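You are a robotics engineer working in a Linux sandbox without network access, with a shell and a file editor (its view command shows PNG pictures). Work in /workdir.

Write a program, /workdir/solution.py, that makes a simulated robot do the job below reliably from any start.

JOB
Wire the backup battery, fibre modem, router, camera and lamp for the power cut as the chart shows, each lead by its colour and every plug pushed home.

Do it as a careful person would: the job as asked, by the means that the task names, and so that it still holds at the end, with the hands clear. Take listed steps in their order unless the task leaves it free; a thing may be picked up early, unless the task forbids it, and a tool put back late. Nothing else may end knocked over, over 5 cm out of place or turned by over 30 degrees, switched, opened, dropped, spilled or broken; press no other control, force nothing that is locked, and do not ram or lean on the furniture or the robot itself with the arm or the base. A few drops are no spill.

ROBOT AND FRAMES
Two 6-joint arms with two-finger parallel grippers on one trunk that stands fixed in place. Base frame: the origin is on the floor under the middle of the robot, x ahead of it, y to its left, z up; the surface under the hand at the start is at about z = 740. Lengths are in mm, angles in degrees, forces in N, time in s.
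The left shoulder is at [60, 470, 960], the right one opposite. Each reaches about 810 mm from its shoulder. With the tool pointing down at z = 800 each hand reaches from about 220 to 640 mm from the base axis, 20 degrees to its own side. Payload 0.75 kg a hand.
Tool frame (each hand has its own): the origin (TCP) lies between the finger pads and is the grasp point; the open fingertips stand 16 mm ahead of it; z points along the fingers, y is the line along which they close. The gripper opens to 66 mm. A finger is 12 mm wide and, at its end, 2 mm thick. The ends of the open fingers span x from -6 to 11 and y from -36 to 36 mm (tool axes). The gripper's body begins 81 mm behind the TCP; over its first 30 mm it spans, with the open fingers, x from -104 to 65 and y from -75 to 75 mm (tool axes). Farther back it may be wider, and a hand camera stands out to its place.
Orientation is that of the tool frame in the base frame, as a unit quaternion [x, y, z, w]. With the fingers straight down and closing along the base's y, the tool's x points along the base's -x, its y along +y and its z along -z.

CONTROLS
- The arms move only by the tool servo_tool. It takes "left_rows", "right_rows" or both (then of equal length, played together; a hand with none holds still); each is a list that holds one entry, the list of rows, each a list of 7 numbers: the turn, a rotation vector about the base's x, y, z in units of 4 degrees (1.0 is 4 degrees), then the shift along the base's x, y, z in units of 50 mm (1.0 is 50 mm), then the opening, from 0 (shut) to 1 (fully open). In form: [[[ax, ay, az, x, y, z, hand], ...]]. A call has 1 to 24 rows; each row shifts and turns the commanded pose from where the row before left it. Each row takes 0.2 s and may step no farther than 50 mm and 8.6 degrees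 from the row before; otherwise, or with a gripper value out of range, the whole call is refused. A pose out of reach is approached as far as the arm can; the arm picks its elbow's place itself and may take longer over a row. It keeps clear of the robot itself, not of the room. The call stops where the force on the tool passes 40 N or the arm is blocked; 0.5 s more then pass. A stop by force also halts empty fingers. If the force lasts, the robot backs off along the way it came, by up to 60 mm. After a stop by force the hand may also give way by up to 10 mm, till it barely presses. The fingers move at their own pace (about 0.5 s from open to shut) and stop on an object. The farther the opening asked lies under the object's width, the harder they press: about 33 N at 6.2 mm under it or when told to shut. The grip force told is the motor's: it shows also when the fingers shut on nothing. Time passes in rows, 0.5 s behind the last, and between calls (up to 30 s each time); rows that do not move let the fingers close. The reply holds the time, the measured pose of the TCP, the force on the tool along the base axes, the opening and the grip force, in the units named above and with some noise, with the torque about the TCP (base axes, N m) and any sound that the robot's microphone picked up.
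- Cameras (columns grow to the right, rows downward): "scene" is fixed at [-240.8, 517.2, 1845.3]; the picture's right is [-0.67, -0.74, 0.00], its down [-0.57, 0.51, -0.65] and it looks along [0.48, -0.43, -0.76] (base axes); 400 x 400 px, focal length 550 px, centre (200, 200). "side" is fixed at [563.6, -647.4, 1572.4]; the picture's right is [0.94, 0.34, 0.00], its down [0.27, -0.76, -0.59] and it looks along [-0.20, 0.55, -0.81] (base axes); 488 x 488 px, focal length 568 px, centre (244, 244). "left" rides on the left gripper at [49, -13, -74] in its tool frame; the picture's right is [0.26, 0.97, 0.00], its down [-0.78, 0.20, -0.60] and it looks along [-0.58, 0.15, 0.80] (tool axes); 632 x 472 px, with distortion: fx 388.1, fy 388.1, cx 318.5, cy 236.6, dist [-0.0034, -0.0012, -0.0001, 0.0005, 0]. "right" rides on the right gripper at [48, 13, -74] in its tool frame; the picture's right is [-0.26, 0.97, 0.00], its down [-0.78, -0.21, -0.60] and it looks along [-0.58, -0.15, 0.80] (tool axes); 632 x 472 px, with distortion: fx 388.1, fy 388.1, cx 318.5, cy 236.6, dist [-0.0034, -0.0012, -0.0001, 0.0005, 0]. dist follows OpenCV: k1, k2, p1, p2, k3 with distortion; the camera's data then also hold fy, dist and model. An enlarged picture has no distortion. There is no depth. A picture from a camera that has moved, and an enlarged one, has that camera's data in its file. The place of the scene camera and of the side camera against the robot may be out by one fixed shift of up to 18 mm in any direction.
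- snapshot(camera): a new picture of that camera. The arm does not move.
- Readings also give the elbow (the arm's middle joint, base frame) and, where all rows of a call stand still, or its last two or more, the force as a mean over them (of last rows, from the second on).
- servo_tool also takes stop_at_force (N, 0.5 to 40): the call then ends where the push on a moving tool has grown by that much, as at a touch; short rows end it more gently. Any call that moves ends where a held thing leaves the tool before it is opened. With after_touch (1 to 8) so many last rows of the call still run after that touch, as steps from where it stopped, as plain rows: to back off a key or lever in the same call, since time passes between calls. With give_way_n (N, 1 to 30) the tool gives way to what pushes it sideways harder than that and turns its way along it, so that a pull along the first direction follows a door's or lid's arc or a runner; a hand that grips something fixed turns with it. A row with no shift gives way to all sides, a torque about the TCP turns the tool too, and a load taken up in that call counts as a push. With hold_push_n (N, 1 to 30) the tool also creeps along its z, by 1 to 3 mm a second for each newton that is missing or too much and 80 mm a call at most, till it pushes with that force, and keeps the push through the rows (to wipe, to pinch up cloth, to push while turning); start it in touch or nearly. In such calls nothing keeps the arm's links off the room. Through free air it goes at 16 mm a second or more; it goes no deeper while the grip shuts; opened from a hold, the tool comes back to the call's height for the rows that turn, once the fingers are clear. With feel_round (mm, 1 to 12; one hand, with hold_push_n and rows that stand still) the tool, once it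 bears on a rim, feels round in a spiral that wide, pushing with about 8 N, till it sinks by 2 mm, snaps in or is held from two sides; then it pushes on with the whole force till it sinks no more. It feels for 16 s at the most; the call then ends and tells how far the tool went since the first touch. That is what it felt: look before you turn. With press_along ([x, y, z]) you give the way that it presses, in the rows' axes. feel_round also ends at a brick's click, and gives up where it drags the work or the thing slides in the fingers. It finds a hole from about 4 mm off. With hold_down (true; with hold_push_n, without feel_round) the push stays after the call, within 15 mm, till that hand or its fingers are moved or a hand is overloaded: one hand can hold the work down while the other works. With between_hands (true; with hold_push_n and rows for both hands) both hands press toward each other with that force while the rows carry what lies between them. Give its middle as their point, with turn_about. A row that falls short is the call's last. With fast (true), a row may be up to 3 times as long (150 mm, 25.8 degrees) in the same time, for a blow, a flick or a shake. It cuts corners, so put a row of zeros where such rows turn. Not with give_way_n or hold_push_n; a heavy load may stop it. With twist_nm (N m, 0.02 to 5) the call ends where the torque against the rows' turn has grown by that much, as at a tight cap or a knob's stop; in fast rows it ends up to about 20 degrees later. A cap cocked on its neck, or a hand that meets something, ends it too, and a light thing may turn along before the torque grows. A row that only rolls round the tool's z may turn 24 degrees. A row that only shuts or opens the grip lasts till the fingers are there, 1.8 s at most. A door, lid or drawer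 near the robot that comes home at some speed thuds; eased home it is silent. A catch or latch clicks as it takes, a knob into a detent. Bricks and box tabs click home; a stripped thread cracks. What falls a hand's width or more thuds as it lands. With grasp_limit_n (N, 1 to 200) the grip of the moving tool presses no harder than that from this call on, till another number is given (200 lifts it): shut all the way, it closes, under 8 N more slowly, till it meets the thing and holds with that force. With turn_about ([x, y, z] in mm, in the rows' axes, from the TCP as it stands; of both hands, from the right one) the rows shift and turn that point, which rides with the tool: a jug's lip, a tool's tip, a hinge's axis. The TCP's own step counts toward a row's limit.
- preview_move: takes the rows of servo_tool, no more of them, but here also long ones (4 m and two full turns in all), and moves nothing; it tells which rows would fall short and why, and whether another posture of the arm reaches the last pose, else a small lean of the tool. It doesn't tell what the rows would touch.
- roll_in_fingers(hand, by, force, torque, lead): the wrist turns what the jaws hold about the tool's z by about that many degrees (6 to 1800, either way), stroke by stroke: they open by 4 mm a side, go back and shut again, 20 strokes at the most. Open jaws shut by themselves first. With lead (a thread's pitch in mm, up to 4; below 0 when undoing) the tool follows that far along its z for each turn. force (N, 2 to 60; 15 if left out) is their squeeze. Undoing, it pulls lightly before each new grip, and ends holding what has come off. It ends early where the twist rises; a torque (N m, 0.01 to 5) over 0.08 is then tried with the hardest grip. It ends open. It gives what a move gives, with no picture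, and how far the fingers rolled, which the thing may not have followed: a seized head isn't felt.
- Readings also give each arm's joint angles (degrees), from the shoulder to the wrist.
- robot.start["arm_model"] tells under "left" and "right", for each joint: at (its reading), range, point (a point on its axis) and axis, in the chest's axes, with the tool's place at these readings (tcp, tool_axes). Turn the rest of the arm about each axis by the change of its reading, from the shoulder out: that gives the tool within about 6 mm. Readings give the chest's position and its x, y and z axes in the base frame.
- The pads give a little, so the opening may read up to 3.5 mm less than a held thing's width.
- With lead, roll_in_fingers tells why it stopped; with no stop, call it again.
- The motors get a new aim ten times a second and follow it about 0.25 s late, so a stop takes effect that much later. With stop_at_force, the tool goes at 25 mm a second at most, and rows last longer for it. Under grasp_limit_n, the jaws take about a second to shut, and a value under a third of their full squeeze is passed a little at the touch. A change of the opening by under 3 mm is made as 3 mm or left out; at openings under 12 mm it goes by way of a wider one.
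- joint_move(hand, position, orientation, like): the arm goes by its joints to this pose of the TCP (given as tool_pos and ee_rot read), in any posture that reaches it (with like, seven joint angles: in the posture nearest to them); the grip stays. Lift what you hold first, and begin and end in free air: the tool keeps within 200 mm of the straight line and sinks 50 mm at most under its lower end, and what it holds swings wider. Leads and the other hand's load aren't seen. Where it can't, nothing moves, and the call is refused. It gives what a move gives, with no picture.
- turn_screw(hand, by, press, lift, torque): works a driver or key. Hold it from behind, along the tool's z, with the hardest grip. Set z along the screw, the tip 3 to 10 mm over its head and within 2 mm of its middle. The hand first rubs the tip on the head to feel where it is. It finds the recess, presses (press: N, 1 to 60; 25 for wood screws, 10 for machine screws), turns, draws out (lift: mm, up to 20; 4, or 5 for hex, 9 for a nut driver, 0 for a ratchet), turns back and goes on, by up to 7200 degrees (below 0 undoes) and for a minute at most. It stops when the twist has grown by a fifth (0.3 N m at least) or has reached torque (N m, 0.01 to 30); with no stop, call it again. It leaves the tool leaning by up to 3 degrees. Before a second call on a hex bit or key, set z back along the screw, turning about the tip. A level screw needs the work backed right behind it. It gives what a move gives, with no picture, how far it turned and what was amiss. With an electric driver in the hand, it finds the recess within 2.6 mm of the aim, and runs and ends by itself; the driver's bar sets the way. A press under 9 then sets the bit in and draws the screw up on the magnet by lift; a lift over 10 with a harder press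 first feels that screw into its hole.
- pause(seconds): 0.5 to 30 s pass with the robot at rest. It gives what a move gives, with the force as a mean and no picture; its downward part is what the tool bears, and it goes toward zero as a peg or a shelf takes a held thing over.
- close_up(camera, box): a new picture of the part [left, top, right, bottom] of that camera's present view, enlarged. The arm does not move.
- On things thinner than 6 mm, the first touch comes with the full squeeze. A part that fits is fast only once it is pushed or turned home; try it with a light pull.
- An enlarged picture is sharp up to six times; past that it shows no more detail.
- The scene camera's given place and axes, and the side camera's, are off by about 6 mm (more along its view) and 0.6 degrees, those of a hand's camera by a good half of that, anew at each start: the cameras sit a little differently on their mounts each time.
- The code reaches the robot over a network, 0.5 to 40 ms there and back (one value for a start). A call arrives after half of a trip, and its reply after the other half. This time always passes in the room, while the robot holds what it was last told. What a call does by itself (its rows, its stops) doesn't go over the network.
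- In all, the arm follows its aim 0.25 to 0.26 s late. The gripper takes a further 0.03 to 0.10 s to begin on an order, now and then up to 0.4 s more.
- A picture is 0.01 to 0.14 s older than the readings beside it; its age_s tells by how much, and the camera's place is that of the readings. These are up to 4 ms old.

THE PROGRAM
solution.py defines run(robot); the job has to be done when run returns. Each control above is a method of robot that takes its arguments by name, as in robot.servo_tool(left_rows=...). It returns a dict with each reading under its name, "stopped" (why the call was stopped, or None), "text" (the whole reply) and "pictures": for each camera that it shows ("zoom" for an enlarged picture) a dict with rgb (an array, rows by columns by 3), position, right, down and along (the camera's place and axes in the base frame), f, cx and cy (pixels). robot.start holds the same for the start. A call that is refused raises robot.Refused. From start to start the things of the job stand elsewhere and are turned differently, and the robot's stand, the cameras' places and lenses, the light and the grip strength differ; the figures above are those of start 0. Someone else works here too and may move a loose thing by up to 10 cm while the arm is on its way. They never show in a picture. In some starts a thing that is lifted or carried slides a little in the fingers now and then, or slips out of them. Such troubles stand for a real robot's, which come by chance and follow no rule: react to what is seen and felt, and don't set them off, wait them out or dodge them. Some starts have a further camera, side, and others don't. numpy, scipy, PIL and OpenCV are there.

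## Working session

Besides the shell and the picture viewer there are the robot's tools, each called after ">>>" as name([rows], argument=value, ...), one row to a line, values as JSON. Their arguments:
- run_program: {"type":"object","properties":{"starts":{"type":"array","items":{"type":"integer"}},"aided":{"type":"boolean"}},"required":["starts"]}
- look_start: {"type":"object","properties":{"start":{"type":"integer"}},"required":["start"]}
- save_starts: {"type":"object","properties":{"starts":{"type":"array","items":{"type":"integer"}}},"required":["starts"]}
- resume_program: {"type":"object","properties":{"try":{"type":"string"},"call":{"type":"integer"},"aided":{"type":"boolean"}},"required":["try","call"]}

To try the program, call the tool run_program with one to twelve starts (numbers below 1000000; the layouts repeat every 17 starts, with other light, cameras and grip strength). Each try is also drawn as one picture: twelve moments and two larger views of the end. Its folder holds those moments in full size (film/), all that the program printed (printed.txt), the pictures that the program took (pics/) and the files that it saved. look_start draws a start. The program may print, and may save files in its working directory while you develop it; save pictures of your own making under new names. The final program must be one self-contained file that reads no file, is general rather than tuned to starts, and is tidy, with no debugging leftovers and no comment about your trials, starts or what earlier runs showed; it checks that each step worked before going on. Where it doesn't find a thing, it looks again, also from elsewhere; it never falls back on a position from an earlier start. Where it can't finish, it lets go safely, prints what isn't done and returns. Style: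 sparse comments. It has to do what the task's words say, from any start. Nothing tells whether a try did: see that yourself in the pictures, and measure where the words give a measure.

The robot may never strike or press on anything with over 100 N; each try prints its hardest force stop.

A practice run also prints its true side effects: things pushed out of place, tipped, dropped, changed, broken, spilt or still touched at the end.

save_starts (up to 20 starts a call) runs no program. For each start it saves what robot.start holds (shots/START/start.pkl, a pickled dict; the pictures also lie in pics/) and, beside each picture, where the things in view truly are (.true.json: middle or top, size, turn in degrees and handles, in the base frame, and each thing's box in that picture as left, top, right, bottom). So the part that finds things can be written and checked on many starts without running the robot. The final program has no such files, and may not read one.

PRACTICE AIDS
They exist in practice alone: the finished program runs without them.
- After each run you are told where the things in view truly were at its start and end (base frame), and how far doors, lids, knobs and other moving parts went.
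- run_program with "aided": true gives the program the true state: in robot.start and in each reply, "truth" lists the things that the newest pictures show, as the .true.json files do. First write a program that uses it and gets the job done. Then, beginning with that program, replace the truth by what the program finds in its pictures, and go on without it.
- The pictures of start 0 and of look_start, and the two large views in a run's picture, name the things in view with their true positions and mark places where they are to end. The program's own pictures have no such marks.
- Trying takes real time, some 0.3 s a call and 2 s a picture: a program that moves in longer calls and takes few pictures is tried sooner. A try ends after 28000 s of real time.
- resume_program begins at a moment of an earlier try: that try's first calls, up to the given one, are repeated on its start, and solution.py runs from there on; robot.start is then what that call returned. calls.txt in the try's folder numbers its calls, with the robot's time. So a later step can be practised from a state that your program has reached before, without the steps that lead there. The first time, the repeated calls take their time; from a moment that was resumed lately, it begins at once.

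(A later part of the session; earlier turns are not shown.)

```bash
cd /workdir && wc -l src/*.py && cat src/a_base.py src/b_arm.py
```

```text
  118 src/a_base.py
  256 src/b_arm.py
  146 src/c_board.py
   57 src/d_space.py
  184 src/e_table.py
  200 src/f_plan.py
  370 src/g_job.py
 1331 total
"""Wires the backup battery, fibre modem, router, camera and lamp as the chart shows.

Lengths are in mm. Board frame: the origin is on the table under the middle of the
devices' front faces, x leads into the sockets, y runs left along the board, z is up.
"""
import itertools
from collections import namedtuple

import cv2
import numpy as np
from scipy.optimize import least_squares, minimize
from scipy.spatial.transform import Rotation

UP = np.array([0., 0., 1.])
NOMINAL_TABLE = 740.
SOCKET_HEIGHT = 40.

# y of the middle, width, depth, height, and the grey of the case and of its lettering
Device = namedtuple('Device', 'y width depth height shade ink')
DEVICES = {
    'FIBRE': Device(318, 100, 80, 68, .95, 0),
    'ROUTER': Device(158, 155, 100, 68, .12, 1),
    'BACKUP': Device(-42, 195, 105, 91, .55, 1),
    'CAMERA': Device(-217, 94, 75, 68, .95, 0),
    'LAMP': Device(-335, 70, 70, 68, .75, 0),
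}
Socket = namedtuple('Socket', 'device label y kind colour')
SOCKETS = [
    Socket('FIBRE', 'LAN', 23, 'network', 'yellow'),
    Socket('FIBRE', '9V', -23, 'barrel', 'red'),
    Socket('ROUTER', 'WAN', 46, 'network', 'yellow'),
    Socket('ROUTER', '12V', 0, 'barrel', 'black'),
    Socket('ROUTER', 'LAN', -46, 'network', 'blue'),
    Socket('BACKUP', '9V', 69, 'barrel', 'red'),
    Socket('BACKUP', '12V', 23, 'barrel', 'black'),
    Socket('BACKUP', 'USB A', -23, 'usb-a', 'white'),
    Socket('BACKUP', 'USB B', -69, 'usb-a', 'green'),
    Socket('CAMERA', 'LAN', 23, 'network', 'blue'),
    Socket('CAMERA', '5V', -23, 'usb-c', 'white'),
    Socket('LAMP', '5V', 0, 'usb-c', 'green'),
]
# body and metal tip as length, width, height; the socket's mouth as width, height
Kind = namedtuple('Kind', 'body tip mouth round')
KINDS = {
    'network': Kind((23, 14, 12), (14, 11.7, 8), (12.7, 9), False),
    'barrel': Kind((24, 12, 12), (10, 5.5, 5.5), (6.5, 6.5), True),
    'usb-a': Kind((23, 17, 10), (10, 12, 4.5), (13, 5.5), False),
    'usb-c': Kind((21, 13, 9), (7, 8.3, 2.6), (9.3, 3.6), False),
}
LEAD_LENGTHS = {'yellow': 326, 'red': 457, 'black': 367, 'blue': 496, 'white': 361, 'green': 413}


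class Trouble(Exception):
    """A step did not work."""


def turn(vector):
    return Rotation.from_rotvec(vector).as_matrix()


def turn_between(start, end):
    return Rotation.from_matrix(end @ start.T).as_rotvec()


def turn_about(axis, angle):
    x, y, z = axis
    cross = np.array([[0, -z, y], [z, 0, -x], [-y, x, 0]])
    return np.eye(3) + np.sin(angle) * cross + (1 - np.cos(angle)) * cross @ cross


def angle_about(axis, a, b):
    return np.arctan2(np.linalg.det([axis, a, b]), a @ b - (axis @ a) * (axis @ b))


def heading(yaw, pitch=0., roll=0.):
    """Axes whose x points toward yaw, raised by pitch, and rolled about the level line (degrees)."""
    yaw, pitch, roll = np.radians([yaw, pitch, roll])
    return turn_about(UP, yaw) @ turn_about((1, 0, 0), roll) @ turn_about((0, 1, 0), -pitch)


def hand_axes(yaw, pitch, roll=0.):
    """Fingers down, then raised toward yaw by pitch; the camera looks toward yaw."""
    return heading(yaw, pitch, roll) * [-1, 1, -1]


def unit(vector):
    return np.asarray(vector) / np.linalg.norm(vector)


class Pose:
    def __init__(self, p, R):
        self.p, self.R = np.asarray(p, float), R

    def __matmul__(self, other):
        return Pose(self(other.p), self.R @ other.R)

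    def __call__(self, points):
        return np.asarray(points) @ self.R.T + self.p

    def local(self, points):
        return (np.asarray(points) - self.p) @ self.R

    def inverse(self):
        return Pose(-self.p @ self.R, self.R.T)

    def shifted(self, step):
        return Pose(self.p + step, self.R)

    def varied(self, change):
        """Shifted along and turned about its own axes (mm, degrees)."""
        return self @ Pose(change[:3], turn(np.radians(change[3:])))

    def toward(self, other, share):
        return Pose(self.p + share * (other.p - self.p), turn(share * turn_between(self.R, other.R)) @ self.R)

    @property
    def yaw(self):
        return np.degrees(np.arctan2(self.R[1, 0], self.R[0, 0]))


JOINTS = [0, 1, 3, 4, 5, 6]
FRICTION = np.radians([.25, .55, .4, .15, .08, .3])
STIFFNESS = np.array([64., 280, 260, 45, 120, 10])
FULL_OPENING = 66.
MOST_LAG = 68.
# how large the errors tend to be: joint offsets, joint flex under weight, the camera's shift and turn, the shoulder's shift
ARM_ERRORS = np.r_[[3.] * 6, [.001, .3, .3, .5, .5, .001], [6.] * 3, [.4] * 3, [1.5] * 3]


class Arm:
    """One arm, commanded in joint space so that offsets, sag and friction can be made up for."""

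    def __init__(self, robot, side):
        self.robot, self.side = robot, side
        self.sign = 1 if side == 'left' else -1
        start = robot.start
        model, chest = start['arm_model'][side], np.array(start['chest position'])
        self.zero = np.radians(model['at'])[JOINTS]
        self.limits = np.radians(model['range'])[JOINTS]
        self.points = np.array(model['point'])[JOINTS] + chest
        self.axes = np.array([unit(model['axis'][j]) for j in JOINTS])
        self.tool_zero = Pose(model['tcp'] + chest, Rotation.from_matrix(np.array(model['tool_axes']).T).as_matrix())
        self.read(start)
        picture = start['pictures'][side]
        axes = Rotation.from_matrix(np.transpose([picture[name] for name in ('right', 'down', 'along')])).as_matrix()
        self.rated_mount = self.chain(self.q)[0].inverse() @ Pose(picture['position'], axes)
        self.lens, self.picture_size = lens_of(picture), np.array(picture['rgb'].shape[1::-1])
        self.set_errors(np.zeros(len(ARM_ERRORS)))
        self.command, self.sag, self.opening = self.q.copy(), np.zeros(6), min(self.width, FULL_OPENING)
        self.load = np.zeros((0, 3))

    def set_errors(self, errors):
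        self.errors, self.offset, self.flex = errors, np.radians(errors[:6]), np.radians(errors[6:12]) / 300
        self.mount, self.shoulder_shift = self.rated_mount.varied(errors[12:18]), errors[18:]

    def chain(self, q):
        """The tool's pose and Jacobian."""
        R, t, axes, points = np.eye(3), np.zeros(3), [], []
        for axis, point, angle in zip(self.axes, self.points, q - self.zero):
            axes.append(R @ axis)
            points.append(R @ point + t)
            R = R @ turn_about(axis, angle)
            t = points[-1] - R @ point
        tool = Pose(t, R) @ self.tool_zero
        return tool, np.vstack([np.cross(axes, tool.p - points).T, np.transpose(axes)])

    def solve(self, pose):
        """Joint readings that put the tool at a pose, with the wrist bent the usual way; None if out of reach."""
        a, (shoulder, elbow, wrist) = self.axes, self.points[[1, 2, 4]]
        reach = pose(self.tool_zero.local(wrist)) - shoulder - self.shoulder_shift
        upper, fore, fingers = shoulder - elbow, wrist - elbow, self.tool_zero.R[:, 2]
        cosine = (upper @ upper + fore @ fore - reach @ reach) / (2 * np.linalg.norm(upper) * np.linalg.norm(fore))
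        if abs(cosine) > .995:
            return None
        bend, along = angle_about(a[2], upper, fore), a[3] * np.sign(a[3] @ fore)
        t0 = angle_about(a[0], wrist - shoulder, reach)
        t2 = np.sign(bend) * np.arccos(cosine) - bend
        t1 = angle_about(a[1], turn_about(a[2], t2) @ fore - upper, turn_about(a[0], -t0) @ reach)
        rest = (turn_about(a[0], t0) @ turn_about(a[1], t1) @ turn_about(a[2], t2)).T @ pose.R @ self.tool_zero.R.T
        tilt = angle_about(a[4], along, fingers)
        t4 = np.sign(tilt) * np.arccos(np.clip(along @ rest @ fingers, -1, 1)) - tilt
        t3 = angle_about(a[3], turn_about(a[4], t4) @ fingers, rest @ fingers)
        t5 = angle_about(a[5], a[4], (turn_about(a[3], t3) @ turn_about(a[4], t4)).T @ rest @ a[4])
        return (self.zero + [t0, t1, t2, t3, t4, t5] - self.offset + np.pi) % (2 * np.pi) - np.pi

    def slack(self, pose):
        """How many degrees a pose keeps from the joints' limits and from a straight elbow or wrist."""
        q = self.solve(pose)
        if q is None:
            return -90.
        room = np.degrees(np.minimum(q - self.limits[:, 0], self.limits[:, 1] - q))
        q = np.degrees(q)
        return min(room.min() - 2, 146 - q[2], q[2] - 20, q[4] - 6, 150 - abs(q[3]))

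    def read(self, reply):
        q = np.radians(reply[self.side + '_joint angles'])[JOINTS]
        tool, jacobian = self.chain(q)
        told = Rotation.from_quat(reply[self.side + '_ee_rot']).as_matrix()
        weight = np.repeat([1 / .08, 1 / .0007], 3)
        miss = np.r_[reply[self.side + '_tool_pos'] - tool.p, turn_between(tool.R, told)] * weight
        self.q = q + np.linalg.lstsq(np.vstack([jacobian * weight[:, None], np.eye(6) / .001]), np.r_[miss, np.zeros(6)])[0]
        self.force = np.array(reply[self.side + '_wrist_force'])
        self.width, self.heard_snap = reply[self.side + '_gripper_width'], 'snap' in reply.get('text', '')

    def tool(self, q=None, levers=None):
        """Where the tool truly is at these joint readings."""
        q = self.q if q is None else q
        levers = self.chain(q)[1][2] if levers is None else levers
        return self.chain(q + self.offset + self.flex * levers)[0].shifted(self.shoulder_shift)

    def joints_for(self, pose):
        q = self.solve(pose)
        if q is None:
            raise Trouble('a pose is out of reach')
        tool, jacobian = self.tool(q), self.chain(q + self.offset)[1]
        return q + np.linalg.lstsq(jacobian, np.r_[pose.p - tool.p, turn_between(tool.R, pose.R)], rcond=1e-5)[0]

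    def between(self, start, end, step):
        """Joint angles after start up to end, in steps that fit a row."""
        a, b = self.chain(start)[0], self.chain(end)[0]
        count = int(1 + max(np.linalg.norm(b.p - a.p) / step, np.degrees(np.abs(end - start).sum()) / 16,
                            np.degrees(np.linalg.norm(turn_between(a.R, b.R))) / 6.5))
        return [start + (end - start) * k / count for k in range(1, count + 1)]

    def route(self, poses, step=35., q=None):
        """A joint path along straight lines through the poses; awkward stretches are bridged by the joints."""
        path = [self.q if q is None else q]
        start = self.tool(path[0])
        for pose in poses:
            count = int(1 + max(np.linalg.norm(pose.p - start.p) / step, np.linalg.norm(turn_between(start.R, pose.R)) / .11))
            on_the_way = [start.toward(pose, k / count) for k in range(1, count)]
            for stop in [stop for stop in on_the_way if self.slack(stop) > 0] + [pose]:
                path += self.between(path[-1], self.joints_for(stop), step * 1.2)
            start = pose
        return path

    def send(self, commands):
        """Plays joint commands as rows; raises Trouble if the arm was held up."""
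        commands = [q for a, b in zip([self.command] + commands, commands) for q in self.between(a, b, 45)]
        for first in range(0, len(commands), 24):
            batch = commands[first:first + 24]
            poses = [self.chain(q)[0] for q in [self.command] + batch]
            rows = np.array([[*np.degrees(turn_between(a.R, b.R)) / 4, *(b.p - a.p) / 50, self.opening / FULL_OPENING]
                             for a, b in zip(poses, poses[1:])])
            reply = self.robot.servo_tool(**{self.side + '_rows': [rows.round(9).tolist()]})
            self.read(reply)
            self.command = batch[-1]
            note(self, reply)  #D
            if reply['stopped'] or 'out of reach' in reply['text']:
                self.command = self.q + self.sag
                raise Trouble(f'the {self.side} arm was held up: {reply["stopped"] or "out of reach"}')

    def move(self, *poses, step=35.):
        self.follow(self.route(poses, step))

    def follow(self, path):
        """Leads each joint by its friction the way it turns, and learns how far it sags."""
        lead, commands = self.command - self.q - self.sag, []
        for before, q in zip(path, path[1:]):
            way = np.sign(q - before) * (np.abs(q - before) > FRICTION * .05)
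            lead = np.where(way, way * FRICTION, lead)
            commands.append(q + self.sag + lead)
        if len(commands) == 1:
            commands.insert(0, (self.command + commands[0]) / 2)
        self.send(commands + commands[-1:])
        moved = (self.q - path[0]) * np.sign(lead) > np.radians([.05, .05, .05, .15, .15, .2])
        self.sag = np.where(moved | (np.abs(self.q - path[0]) > .02), self.command - self.q - lead, self.sag)

    def nudge(self, step):
        """Shifts the command without turning it; the arm follows turns only in coarse steps."""
        goal, q = self.chain(self.command)[0].shifted(step), self.command
        for _ in range(4):
            tool, jacobian = self.chain(q)
            q = q + np.linalg.solve(jacobian, np.r_[goal.p - tool.p, turn_between(tool.R, goal.R)])
        self.send([q, q])

    def glide(self, point, target, direction, distances):
        """Steers a point on the tool along a line, stopping at these distances from a target. Returns how far off the line it ends."""
        for distance in distances:
            error = target - self.tool()(point)
            ahead = error @ direction
            self.nudge(direction * np.clip(ahead - distance, .3, 2.2 + .6 * max(distance, 0)) + .7 * (error - ahead * direction))
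        return np.linalg.norm(np.cross(target - self.tool()(point), direction))

    def bend(self, point, direction, force, capped=True):
        """How far to command the joints beyond their place to press along a direction through a point on the tool.
        What the soft first joint cannot give is made up by a slight side load."""
        tool, jacobian = self.chain(self.q + self.offset)
        levers = jacobian[:3].T + np.cross(jacobian[3:].T, tool.R @ point)
        straight, sideways = (levers @ way / 1000 / STIFFNESS for way in (direction * force, np.cross(UP, direction)))
        most = MOST_LAG / max(np.linalg.norm(levers[0]), 610) if capped else np.inf
        return straight - sideways * (straight[0] - np.clip(straight[0], -most, most)) / sideways[0]

    def grip(self, opening):
        self.opening = min(opening, FULL_OPENING)
        self.send([self.command] * 3)

    def look(self):
        return View(self, self.robot.snapshot(camera=self.side)['pictures'][self.side])

    def zoom(self, points):
        """An enlarged picture that holds the points."""
        size = self.picture_size
        pixels = project(self.lens, (self.tool() @ self.mount).local(points))
        share = np.clip((np.ptp(pixels, axis=0) / size).max(), 1 / 6, 1)
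        corner = np.clip((pixels.min(0) + pixels.max(0) - share * size) / 2, 0, (1 - share) * size)
        box = np.r_[corner, corner + share * size].round(1).tolist()
        return View(self, self.robot.close_up(camera=self.side, box=box)['pictures']['zoom'])

    def aim(self, target, distance, axes, row=0.):
        """The tool pose from which the camera sees the target; row is its angle above the picture's middle."""
        ray = self.mount.R @ unit([0, np.tan(np.radians(row)), 1])
        return Pose(target - axes @ (self.mount.p + ray * distance), axes)


FINGER_OUTLINE = np.array([(-1.3, 0, 15.6), (8.4, 0, 15.6), (-1.3, 1.4, 15.6), (8.4, 1.4, 15.6), (-27, 6.5, -58), (-27, 20, -58),
                           (23, 2.5, -58), (23, 34.5, -58), (0, 30, -72)])
Lens = namedtuple('Lens', 'focal centre dist')


def lens_of(picture):
    return Lens(np.array([picture['f'], picture.get('fy', picture['f'])]),
                np.array([picture['cx'], picture['cy']]) - .5, np.array(picture.get('dist', np.zeros(5))))


def project(lens, points):
    k1, k2, p1, p2, k3 = lens.dist
    depth = np.maximum(points[..., 2], 1)
    x, y = points[..., 0] / depth, points[..., 1] / depth
    r2 = np.minimum(x * x + y * y, 3)
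    gain = 1 + r2 * (k1 + r2 * (k2 + r2 * k3))
    bent = np.stack([x * gain + 2 * p1 * x * y + p2 * (r2 + 2 * x * x), y * gain + 2 * p2 * x * y + p1 * (r2 + 2 * y * y)], -1)
    return bent * lens.focal + lens.centre


def like_wood(rgb):
    red, green, blue = np.moveaxis(rgb + 8., -1, 0)
    return (red > 1.3 * green) & (red < 2.3 * green) & (green > 1.25 * blue)


class View:
    """A hand camera's picture with the joint readings that it was taken at."""

    def __init__(self, arm, picture):
        self.arm, self.q, self.rgb = arm, arm.q.copy(), np.ascontiguousarray(picture['rgb'])
        self.lens, self.width, self.levers = lens_of(picture), arm.width, arm.chain(self.q)[1][2]
        self.grey = cv2.cvtColor(self.rgb, cv2.COLOR_RGB2GRAY).astype(np.float32)
        self.wood = np.median(np.r_[self.rgb[like_wood(self.rgb), 0], 80.])
        self.call = getattr(arm.robot, 'calls', 0)  #D
        self.update()

    def update(self):
        self.tool = self.arm.tool(self.q, self.levers)
        self.camera = self.tool @ self.arm.mount

    def pixels(self, points):
        return project(self.lens, self.camera.local(points))

    def sample(self, image, points, outside=0):
        where = self.pixels(points).astype(np.float32)
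        return cv2.remap(image, where, None, cv2.INTER_LINEAR, borderValue=outside)

    def scale(self, point, direction):
        """Pixels per mm along a direction."""
        return np.linalg.norm(self.pixels(point + direction) - self.pixels(point))

    def finger_mask(self, margin, sides=(1, -1)):
        """The pixels that the fingers cover, with a margin in mm; side 1 is the finger next to the camera."""
        mask = np.zeros(self.grey.shape, np.uint8)
        for side in sides:
            finger = (FINGER_OUTLINE[:, None] + corners((-margin, margin) * 3) + [0, self.width / 2, 0]).reshape(-1, 3)
            pixels = project(self.lens._replace(dist=np.zeros(5)), self.arm.mount.local(finger * [1, -side * self.arm.sign, 1]))
            cv2.fillConvexPoly(mask, cv2.convexHull(pixels.round().astype(np.int32)), 1)
        return mask
```

```bash
cd /workdir && cat src/c_board.py src/d_space.py
```

```text
LABEL_WIDTHS = {'LAN': 32.5, 'WAN': 37, '9V': 19, '12V': 28.5, '5V': 19, 'USB A': 36.5, 'USB B': 36.5}


def face_grid(face, left, right, top, bottom, scale):
    """Points on an upright plane, as the pixels of a picture seen from the front."""
    y, z = np.meshgrid(np.arange(left, right - 1e-6, -1 / scale), np.arange(top, bottom - 1e-6, -1 / scale))
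    return face(np.stack([0 * y, y, z], -1))


def draw_socket(socket, scale, half_width, top, bottom):
    """What a socket and its label look like from the front."""
    device, kind, fine = DEVICES[socket.device], KINDS[socket.kind], 4
    grid = face_grid(Pose(np.zeros(3), np.eye(3)), half_width + 1, -half_width - 1, top + 1, bottom - 1, scale * fine)
    y, z = grid[..., 1], grid[..., 2]
    width, height = kind.mouth
    edge = np.hypot(y, z) - width / 2 if kind.round else np.maximum(abs(y) - width / 2, abs(z) - height / 2)
    image = np.select([edge < 0, edge < .8], [0, .9], device.shade)
    text = np.zeros((120, 500), np.uint8)
    cv2.putText(text, socket.label, (20, 100), cv2.FONT_HERSHEY_SIMPLEX, 3, 1, 12)
    left, upper, columns, rows = cv2.boundingRect(text)
    column = left + columns * (.5 - y / LABEL_WIDTHS[socket.label])
    row = upper + rows * (.5 - (z - 17.5) / (8.8 if 'USB' in socket.label else 11.5))
    image[cv2.remap(text, column.astype(np.float32), row.astype(np.float32), cv2.INTER_NEAREST) > 0] = device.ink
    border = int(scale * fine)
    return cv2.GaussianBlur(image.astype(np.float32), (0, 0), fine * .4)[border:-border:fine, border:-border:fine]


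def best_match(image, template):
    """The best correlation and its (column, row) to a fraction of a pixel."""
    scores = cv2.matchTemplate(image, template, cv2.TM_CCOEFF_NORMED)
    _, best, _, (column, row) = cv2.minMaxLoc(scores)
    if not (0 < column < scores.shape[1] - 1 and 0 < row < scores.shape[0] - 1):
        return 0., np.zeros(2)
    lines = scores[row, column - 1:column + 2], scores[row - 1:row + 2, column]
    return best, np.array([column, row]) + [(a - c) / (2 * min(a + c - 2 * b, -1e-9)) for a, b, c in lines]


def match_socket(view, socket, face, margin):
    """Where a socket that is expected at the origin of face appears on that plane, or None."""
    width, height = KINDS[socket.kind].mouth
    blur = [.7 / max(view.scale(face.p, face.R[:, k]), .01) for k in (1, 2)]
    if max(blur) > 1.6:
        return None
    with_label, mouth_alone = (20, 26, -8), (round(width / 2) + 3, round(height / 2) + 3, -round(height / 2) - 3)
    for box, reach, needed in [(with_label, margin, .62)] * (margin > 3) + [(mouth_alone, min(margin, 3), .8)]:
        half, top, bottom = box
        template = cv2.GaussianBlur(draw_socket(socket, 4, *box), (0, 0), 4 * blur[0], sigmaY=4 * blur[1])
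        image = view.sample(view.grey, face_grid(face, half + reach, -half - reach, top + reach, bottom - reach, 4))
        score, place = best_match(image, template)
        if score < needed:
            return None
        face = face.shifted(face.R @ [0, *(reach - place / 4)])
    return face.p


def search_devices(view):
    """Tries distances and slants for the router's and the battery's faces. Returns score, name and pose."""
    templates = {name: cv2.GaussianBlur(np.hstack([draw_socket(socket, 1, 23, 26, -8)[:, :-1] for socket in SOCKETS
                                                   if socket.device == name]), (0, 0), .8) for name in ('ROUTER', 'BACKUP')}
    best, eye = (0, None, None), view.camera.p
    grain = np.random.default_rng(0).normal(0, 2, (121, 601)).astype(np.float32)
    for distance, yaw, roll in itertools.product(130 * 1.06 ** np.arange(20), (-9, 0, 9), (-8, -4, 0, 4, 8)):
        face = Pose([eye[0] + distance, eye[1], NOMINAL_TABLE + SOCKET_HEIGHT], heading(yaw, 0, roll))
        image = view.sample(view.grey, face_grid(face, 300, -300, 70, -50, 1)) + grain
        for name, template in templates.items():
            score, (column, row) = best_match(image, template)
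            if score > best[0]:
                best = score, name, Pose(face([0, 300 - column - template.shape[1] / 2, 70 - row - 26]), face.R)
    return best


class Board:
    """The board's pose, found together with the errors of the arms from many sightings of its sockets."""

    def __init__(self, arms):
        self.arms, self.sightings, self.filled = arms, [], set()
        self.pose, self.state = None, np.zeros(5 + len(DEVICES))

    def set_state(self, state):
        """x, y, z, yaw and roll of the board, then each device's shift along it."""
        self.state = state
        self.pose = Pose(state[:3], heading(state[3], 0, state[4]))

    def mouth(self, socket):
        y = DEVICES[socket.device].y + self.state[5 + list(DEVICES).index(socket.device)] + socket.y
        return Pose(self.pose([0, y, SOCKET_HEIGHT]), self.pose.R)

    def find(self, view):
        """Searches a picture for the router or the backup battery, with no knowledge of where they are."""
        score, name, face = search_devices(view)
        print('find', view.arm.side, name, score, face and face.p, face and face.yaw)  #D
        if score < .5:
            return False
        places = {socket: match_socket(view, socket, face.shifted(face.R[:, 1] * socket.y), 6)
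                  for socket in SOCKETS if socket.device == name}
        found = [(view, socket, view.pixels(place)) for socket, place in places.items() if place is not None]
        if len(found) < 3:
            return False
        if self.pose is None:
            self.set_state(np.r_[face([0, -DEVICES[name].y, -SOCKET_HEIGHT]), face.yaw, np.zeros(1 + len(DEVICES))])
        self.sightings += found
        self.adjust()
        return True

    def observe(self, view, margin, sockets=SOCKETS):
        """Adds the sockets that a picture shows near where they are expected. Returns their number."""
        known = {socket for seen, socket, _ in self.sightings if seen is view}
        count = len(known)
        for socket in sockets:
            mouth = self.mouth(socket)
            inside = view.sample(np.ones_like(view.grey), mouth.p[None, None])[0, 0] > .9
            place = match_socket(view, socket, mouth, margin) if inside and socket not in known else None
            if place is not None:
                self.sightings.append((view, socket, view.pixels(place)))
                count += 1
        return count

    def adjust(self):
        views = list({id(view): view for view, _, _ in self.sightings}.values())
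        groups = [[(SOCKETS.index(socket), pixel) for seen, socket, pixel in self.sightings if seen is view] for view in views]
        groups = [(np.array([index for index, _ in group]), np.array([pixel for _, pixel in group])) for group in groups]
        count = len(ARM_ERRORS)
        spread = np.r_[ARM_ERRORS, ARM_ERRORS, [1e4, 1e4, 3, 1e4, .15], [1.] * len(DEVICES)]
        usual = np.zeros(len(spread))
        usual[2 * count + 2] = NOMINAL_TABLE

        def apply(x):
            for k, arm in enumerate(self.arms):
                arm.set_errors(x[count * k:count * (k + 1)])
            self.set_state(x[2 * count:])
            for view in views:
                view.update()

        def misses(x):
            apply(x)
            mouths = np.array([self.mouth(socket).p for socket in SOCKETS])
            errors = np.vstack([(view.pixels(mouths[index]) - pixels) * view.arm.lens.focal / view.lens.focal / .5
                                for view, (index, pixels) in zip(views, groups)])
            softened = errors / (1 + (errors ** 2).sum(1, keepdims=True) / 9) ** .25
            return np.r_[softened.ravel(), (x - usual) / spread]

        fit = least_squares(misses, np.concatenate([arm.errors for arm in self.arms] + [self.state]), method='lm', xtol=1e-4, ftol=1e-3)
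        apply(fit.x)
        self.fit = fit  #D


def device_boxes():
    boxes = [(0, device.depth, device.y - device.width / 2, device.y + device.width / 2, 0, device.height)
             for device in DEVICES.values()]
    router, camera, lamp = (DEVICES[name].y for name in ('ROUTER', 'CAMERA', 'LAMP'))
    return boxes + [(0, 115, -383, 383, 0, 26), (80, 100, router - 75, router + 75, 0, 130),
                    (16, 74, camera - 21, camera + 21, 0, 124), (17, 65, lamp - 23, lamp + 23, 145, 177),
                    (45, 65, lamp - 6, lamp + 6, 0, 160)]


# the devices, the chart behind them and the neighbouring work place, as x, y and z ranges in the board frame
FIXED_BOXES = device_boxes() + [(120, 400, -300, 400, 0, 330), (-300, 400, -900, -490, 0, 260)]
ROBOT_BODY = (-400, 168, -700, 700, 0, 905)


def corners(box):
    return np.array(list(itertools.product(box[0:2], box[2:4], box[4:6])), float)


def wire_frame(vertices):
    """Points along the edges and across the faces of a body with eight corners."""
    steps = np.array([s for s in itertools.product(*[np.linspace(0, 1, 6)] * 3) if 0 in s or 1 in s])
    weights = np.array([np.prod(np.where(corner, steps, 1 - steps), 1) for corner in itertools.product((0, 1), repeat=3)])
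    return weights.T @ np.asarray(vertices, float)


HAND_BODY = np.vstack([
    wire_frame(corners((-24, 24, -77, 77, -96, -69))), wire_frame(corners((38, 64, -25, 25, -93, -68))),
    wire_frame(corners((-38, 24, -26, 26, -225, -96))),
    wire_frame([(x, y, z) for (x, z) in ((-106, -98), (-116, -119), (-45, -117), (-70, -138)) for y in (-26, 26)])])
FINGER = np.vstack([wire_frame([(x, y, z) for z, xs, ys in pair for x in xs for y in ys]) for pair in (
    ((16, (-4, 6), (0, 2.5)), (-42, (-31, 33), (3, 24))), ((-42, (-31, 33), (3, 24)), (-69, (-22, 22), (4, 26))))])


def hand_points(opening):
    finger = FINGER + [0, opening / 2, 0]
    return np.vstack([HAND_BODY, finger, finger * [1, -1, 1]])


def distance_to_boxes(points, boxes):
    boxes = np.asarray(boxes, float)
    roughly = np.maximum(boxes[:, 0::2] - points.max(0), points.min(0) - boxes[:, 1::2]).max(1)
    if roughly.min() > 40:
        return 40
    boxes = boxes[roughly <= 40]
    gaps = np.maximum(boxes[:, 0::2] - points[:, None], points[:, None] - boxes[:, 1::2])
    return min(40, (np.linalg.norm(np.maximum(gaps, 0), axis=2) + np.minimum(gaps.max(2), 0)).min())


def clearance(board, tool, opening, load=np.zeros((0, 3))):
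    """How far a hand keeps from the devices, the plugs in them and the robot's own body."""
    boxes, points = list(FIXED_BOXES), tool(np.vstack([hand_points(opening), load]))
    for socket in board.filled:
        y = DEVICES[socket.device].y + socket.y
        boxes.append((-38, 0, y - 9, y + 9, SOCKET_HEIGHT - 7, SOCKET_HEIGHT + 6))
    return min(distance_to_boxes(board.pose.local(points), boxes), distance_to_boxes(points, [ROBOT_BODY]))
```

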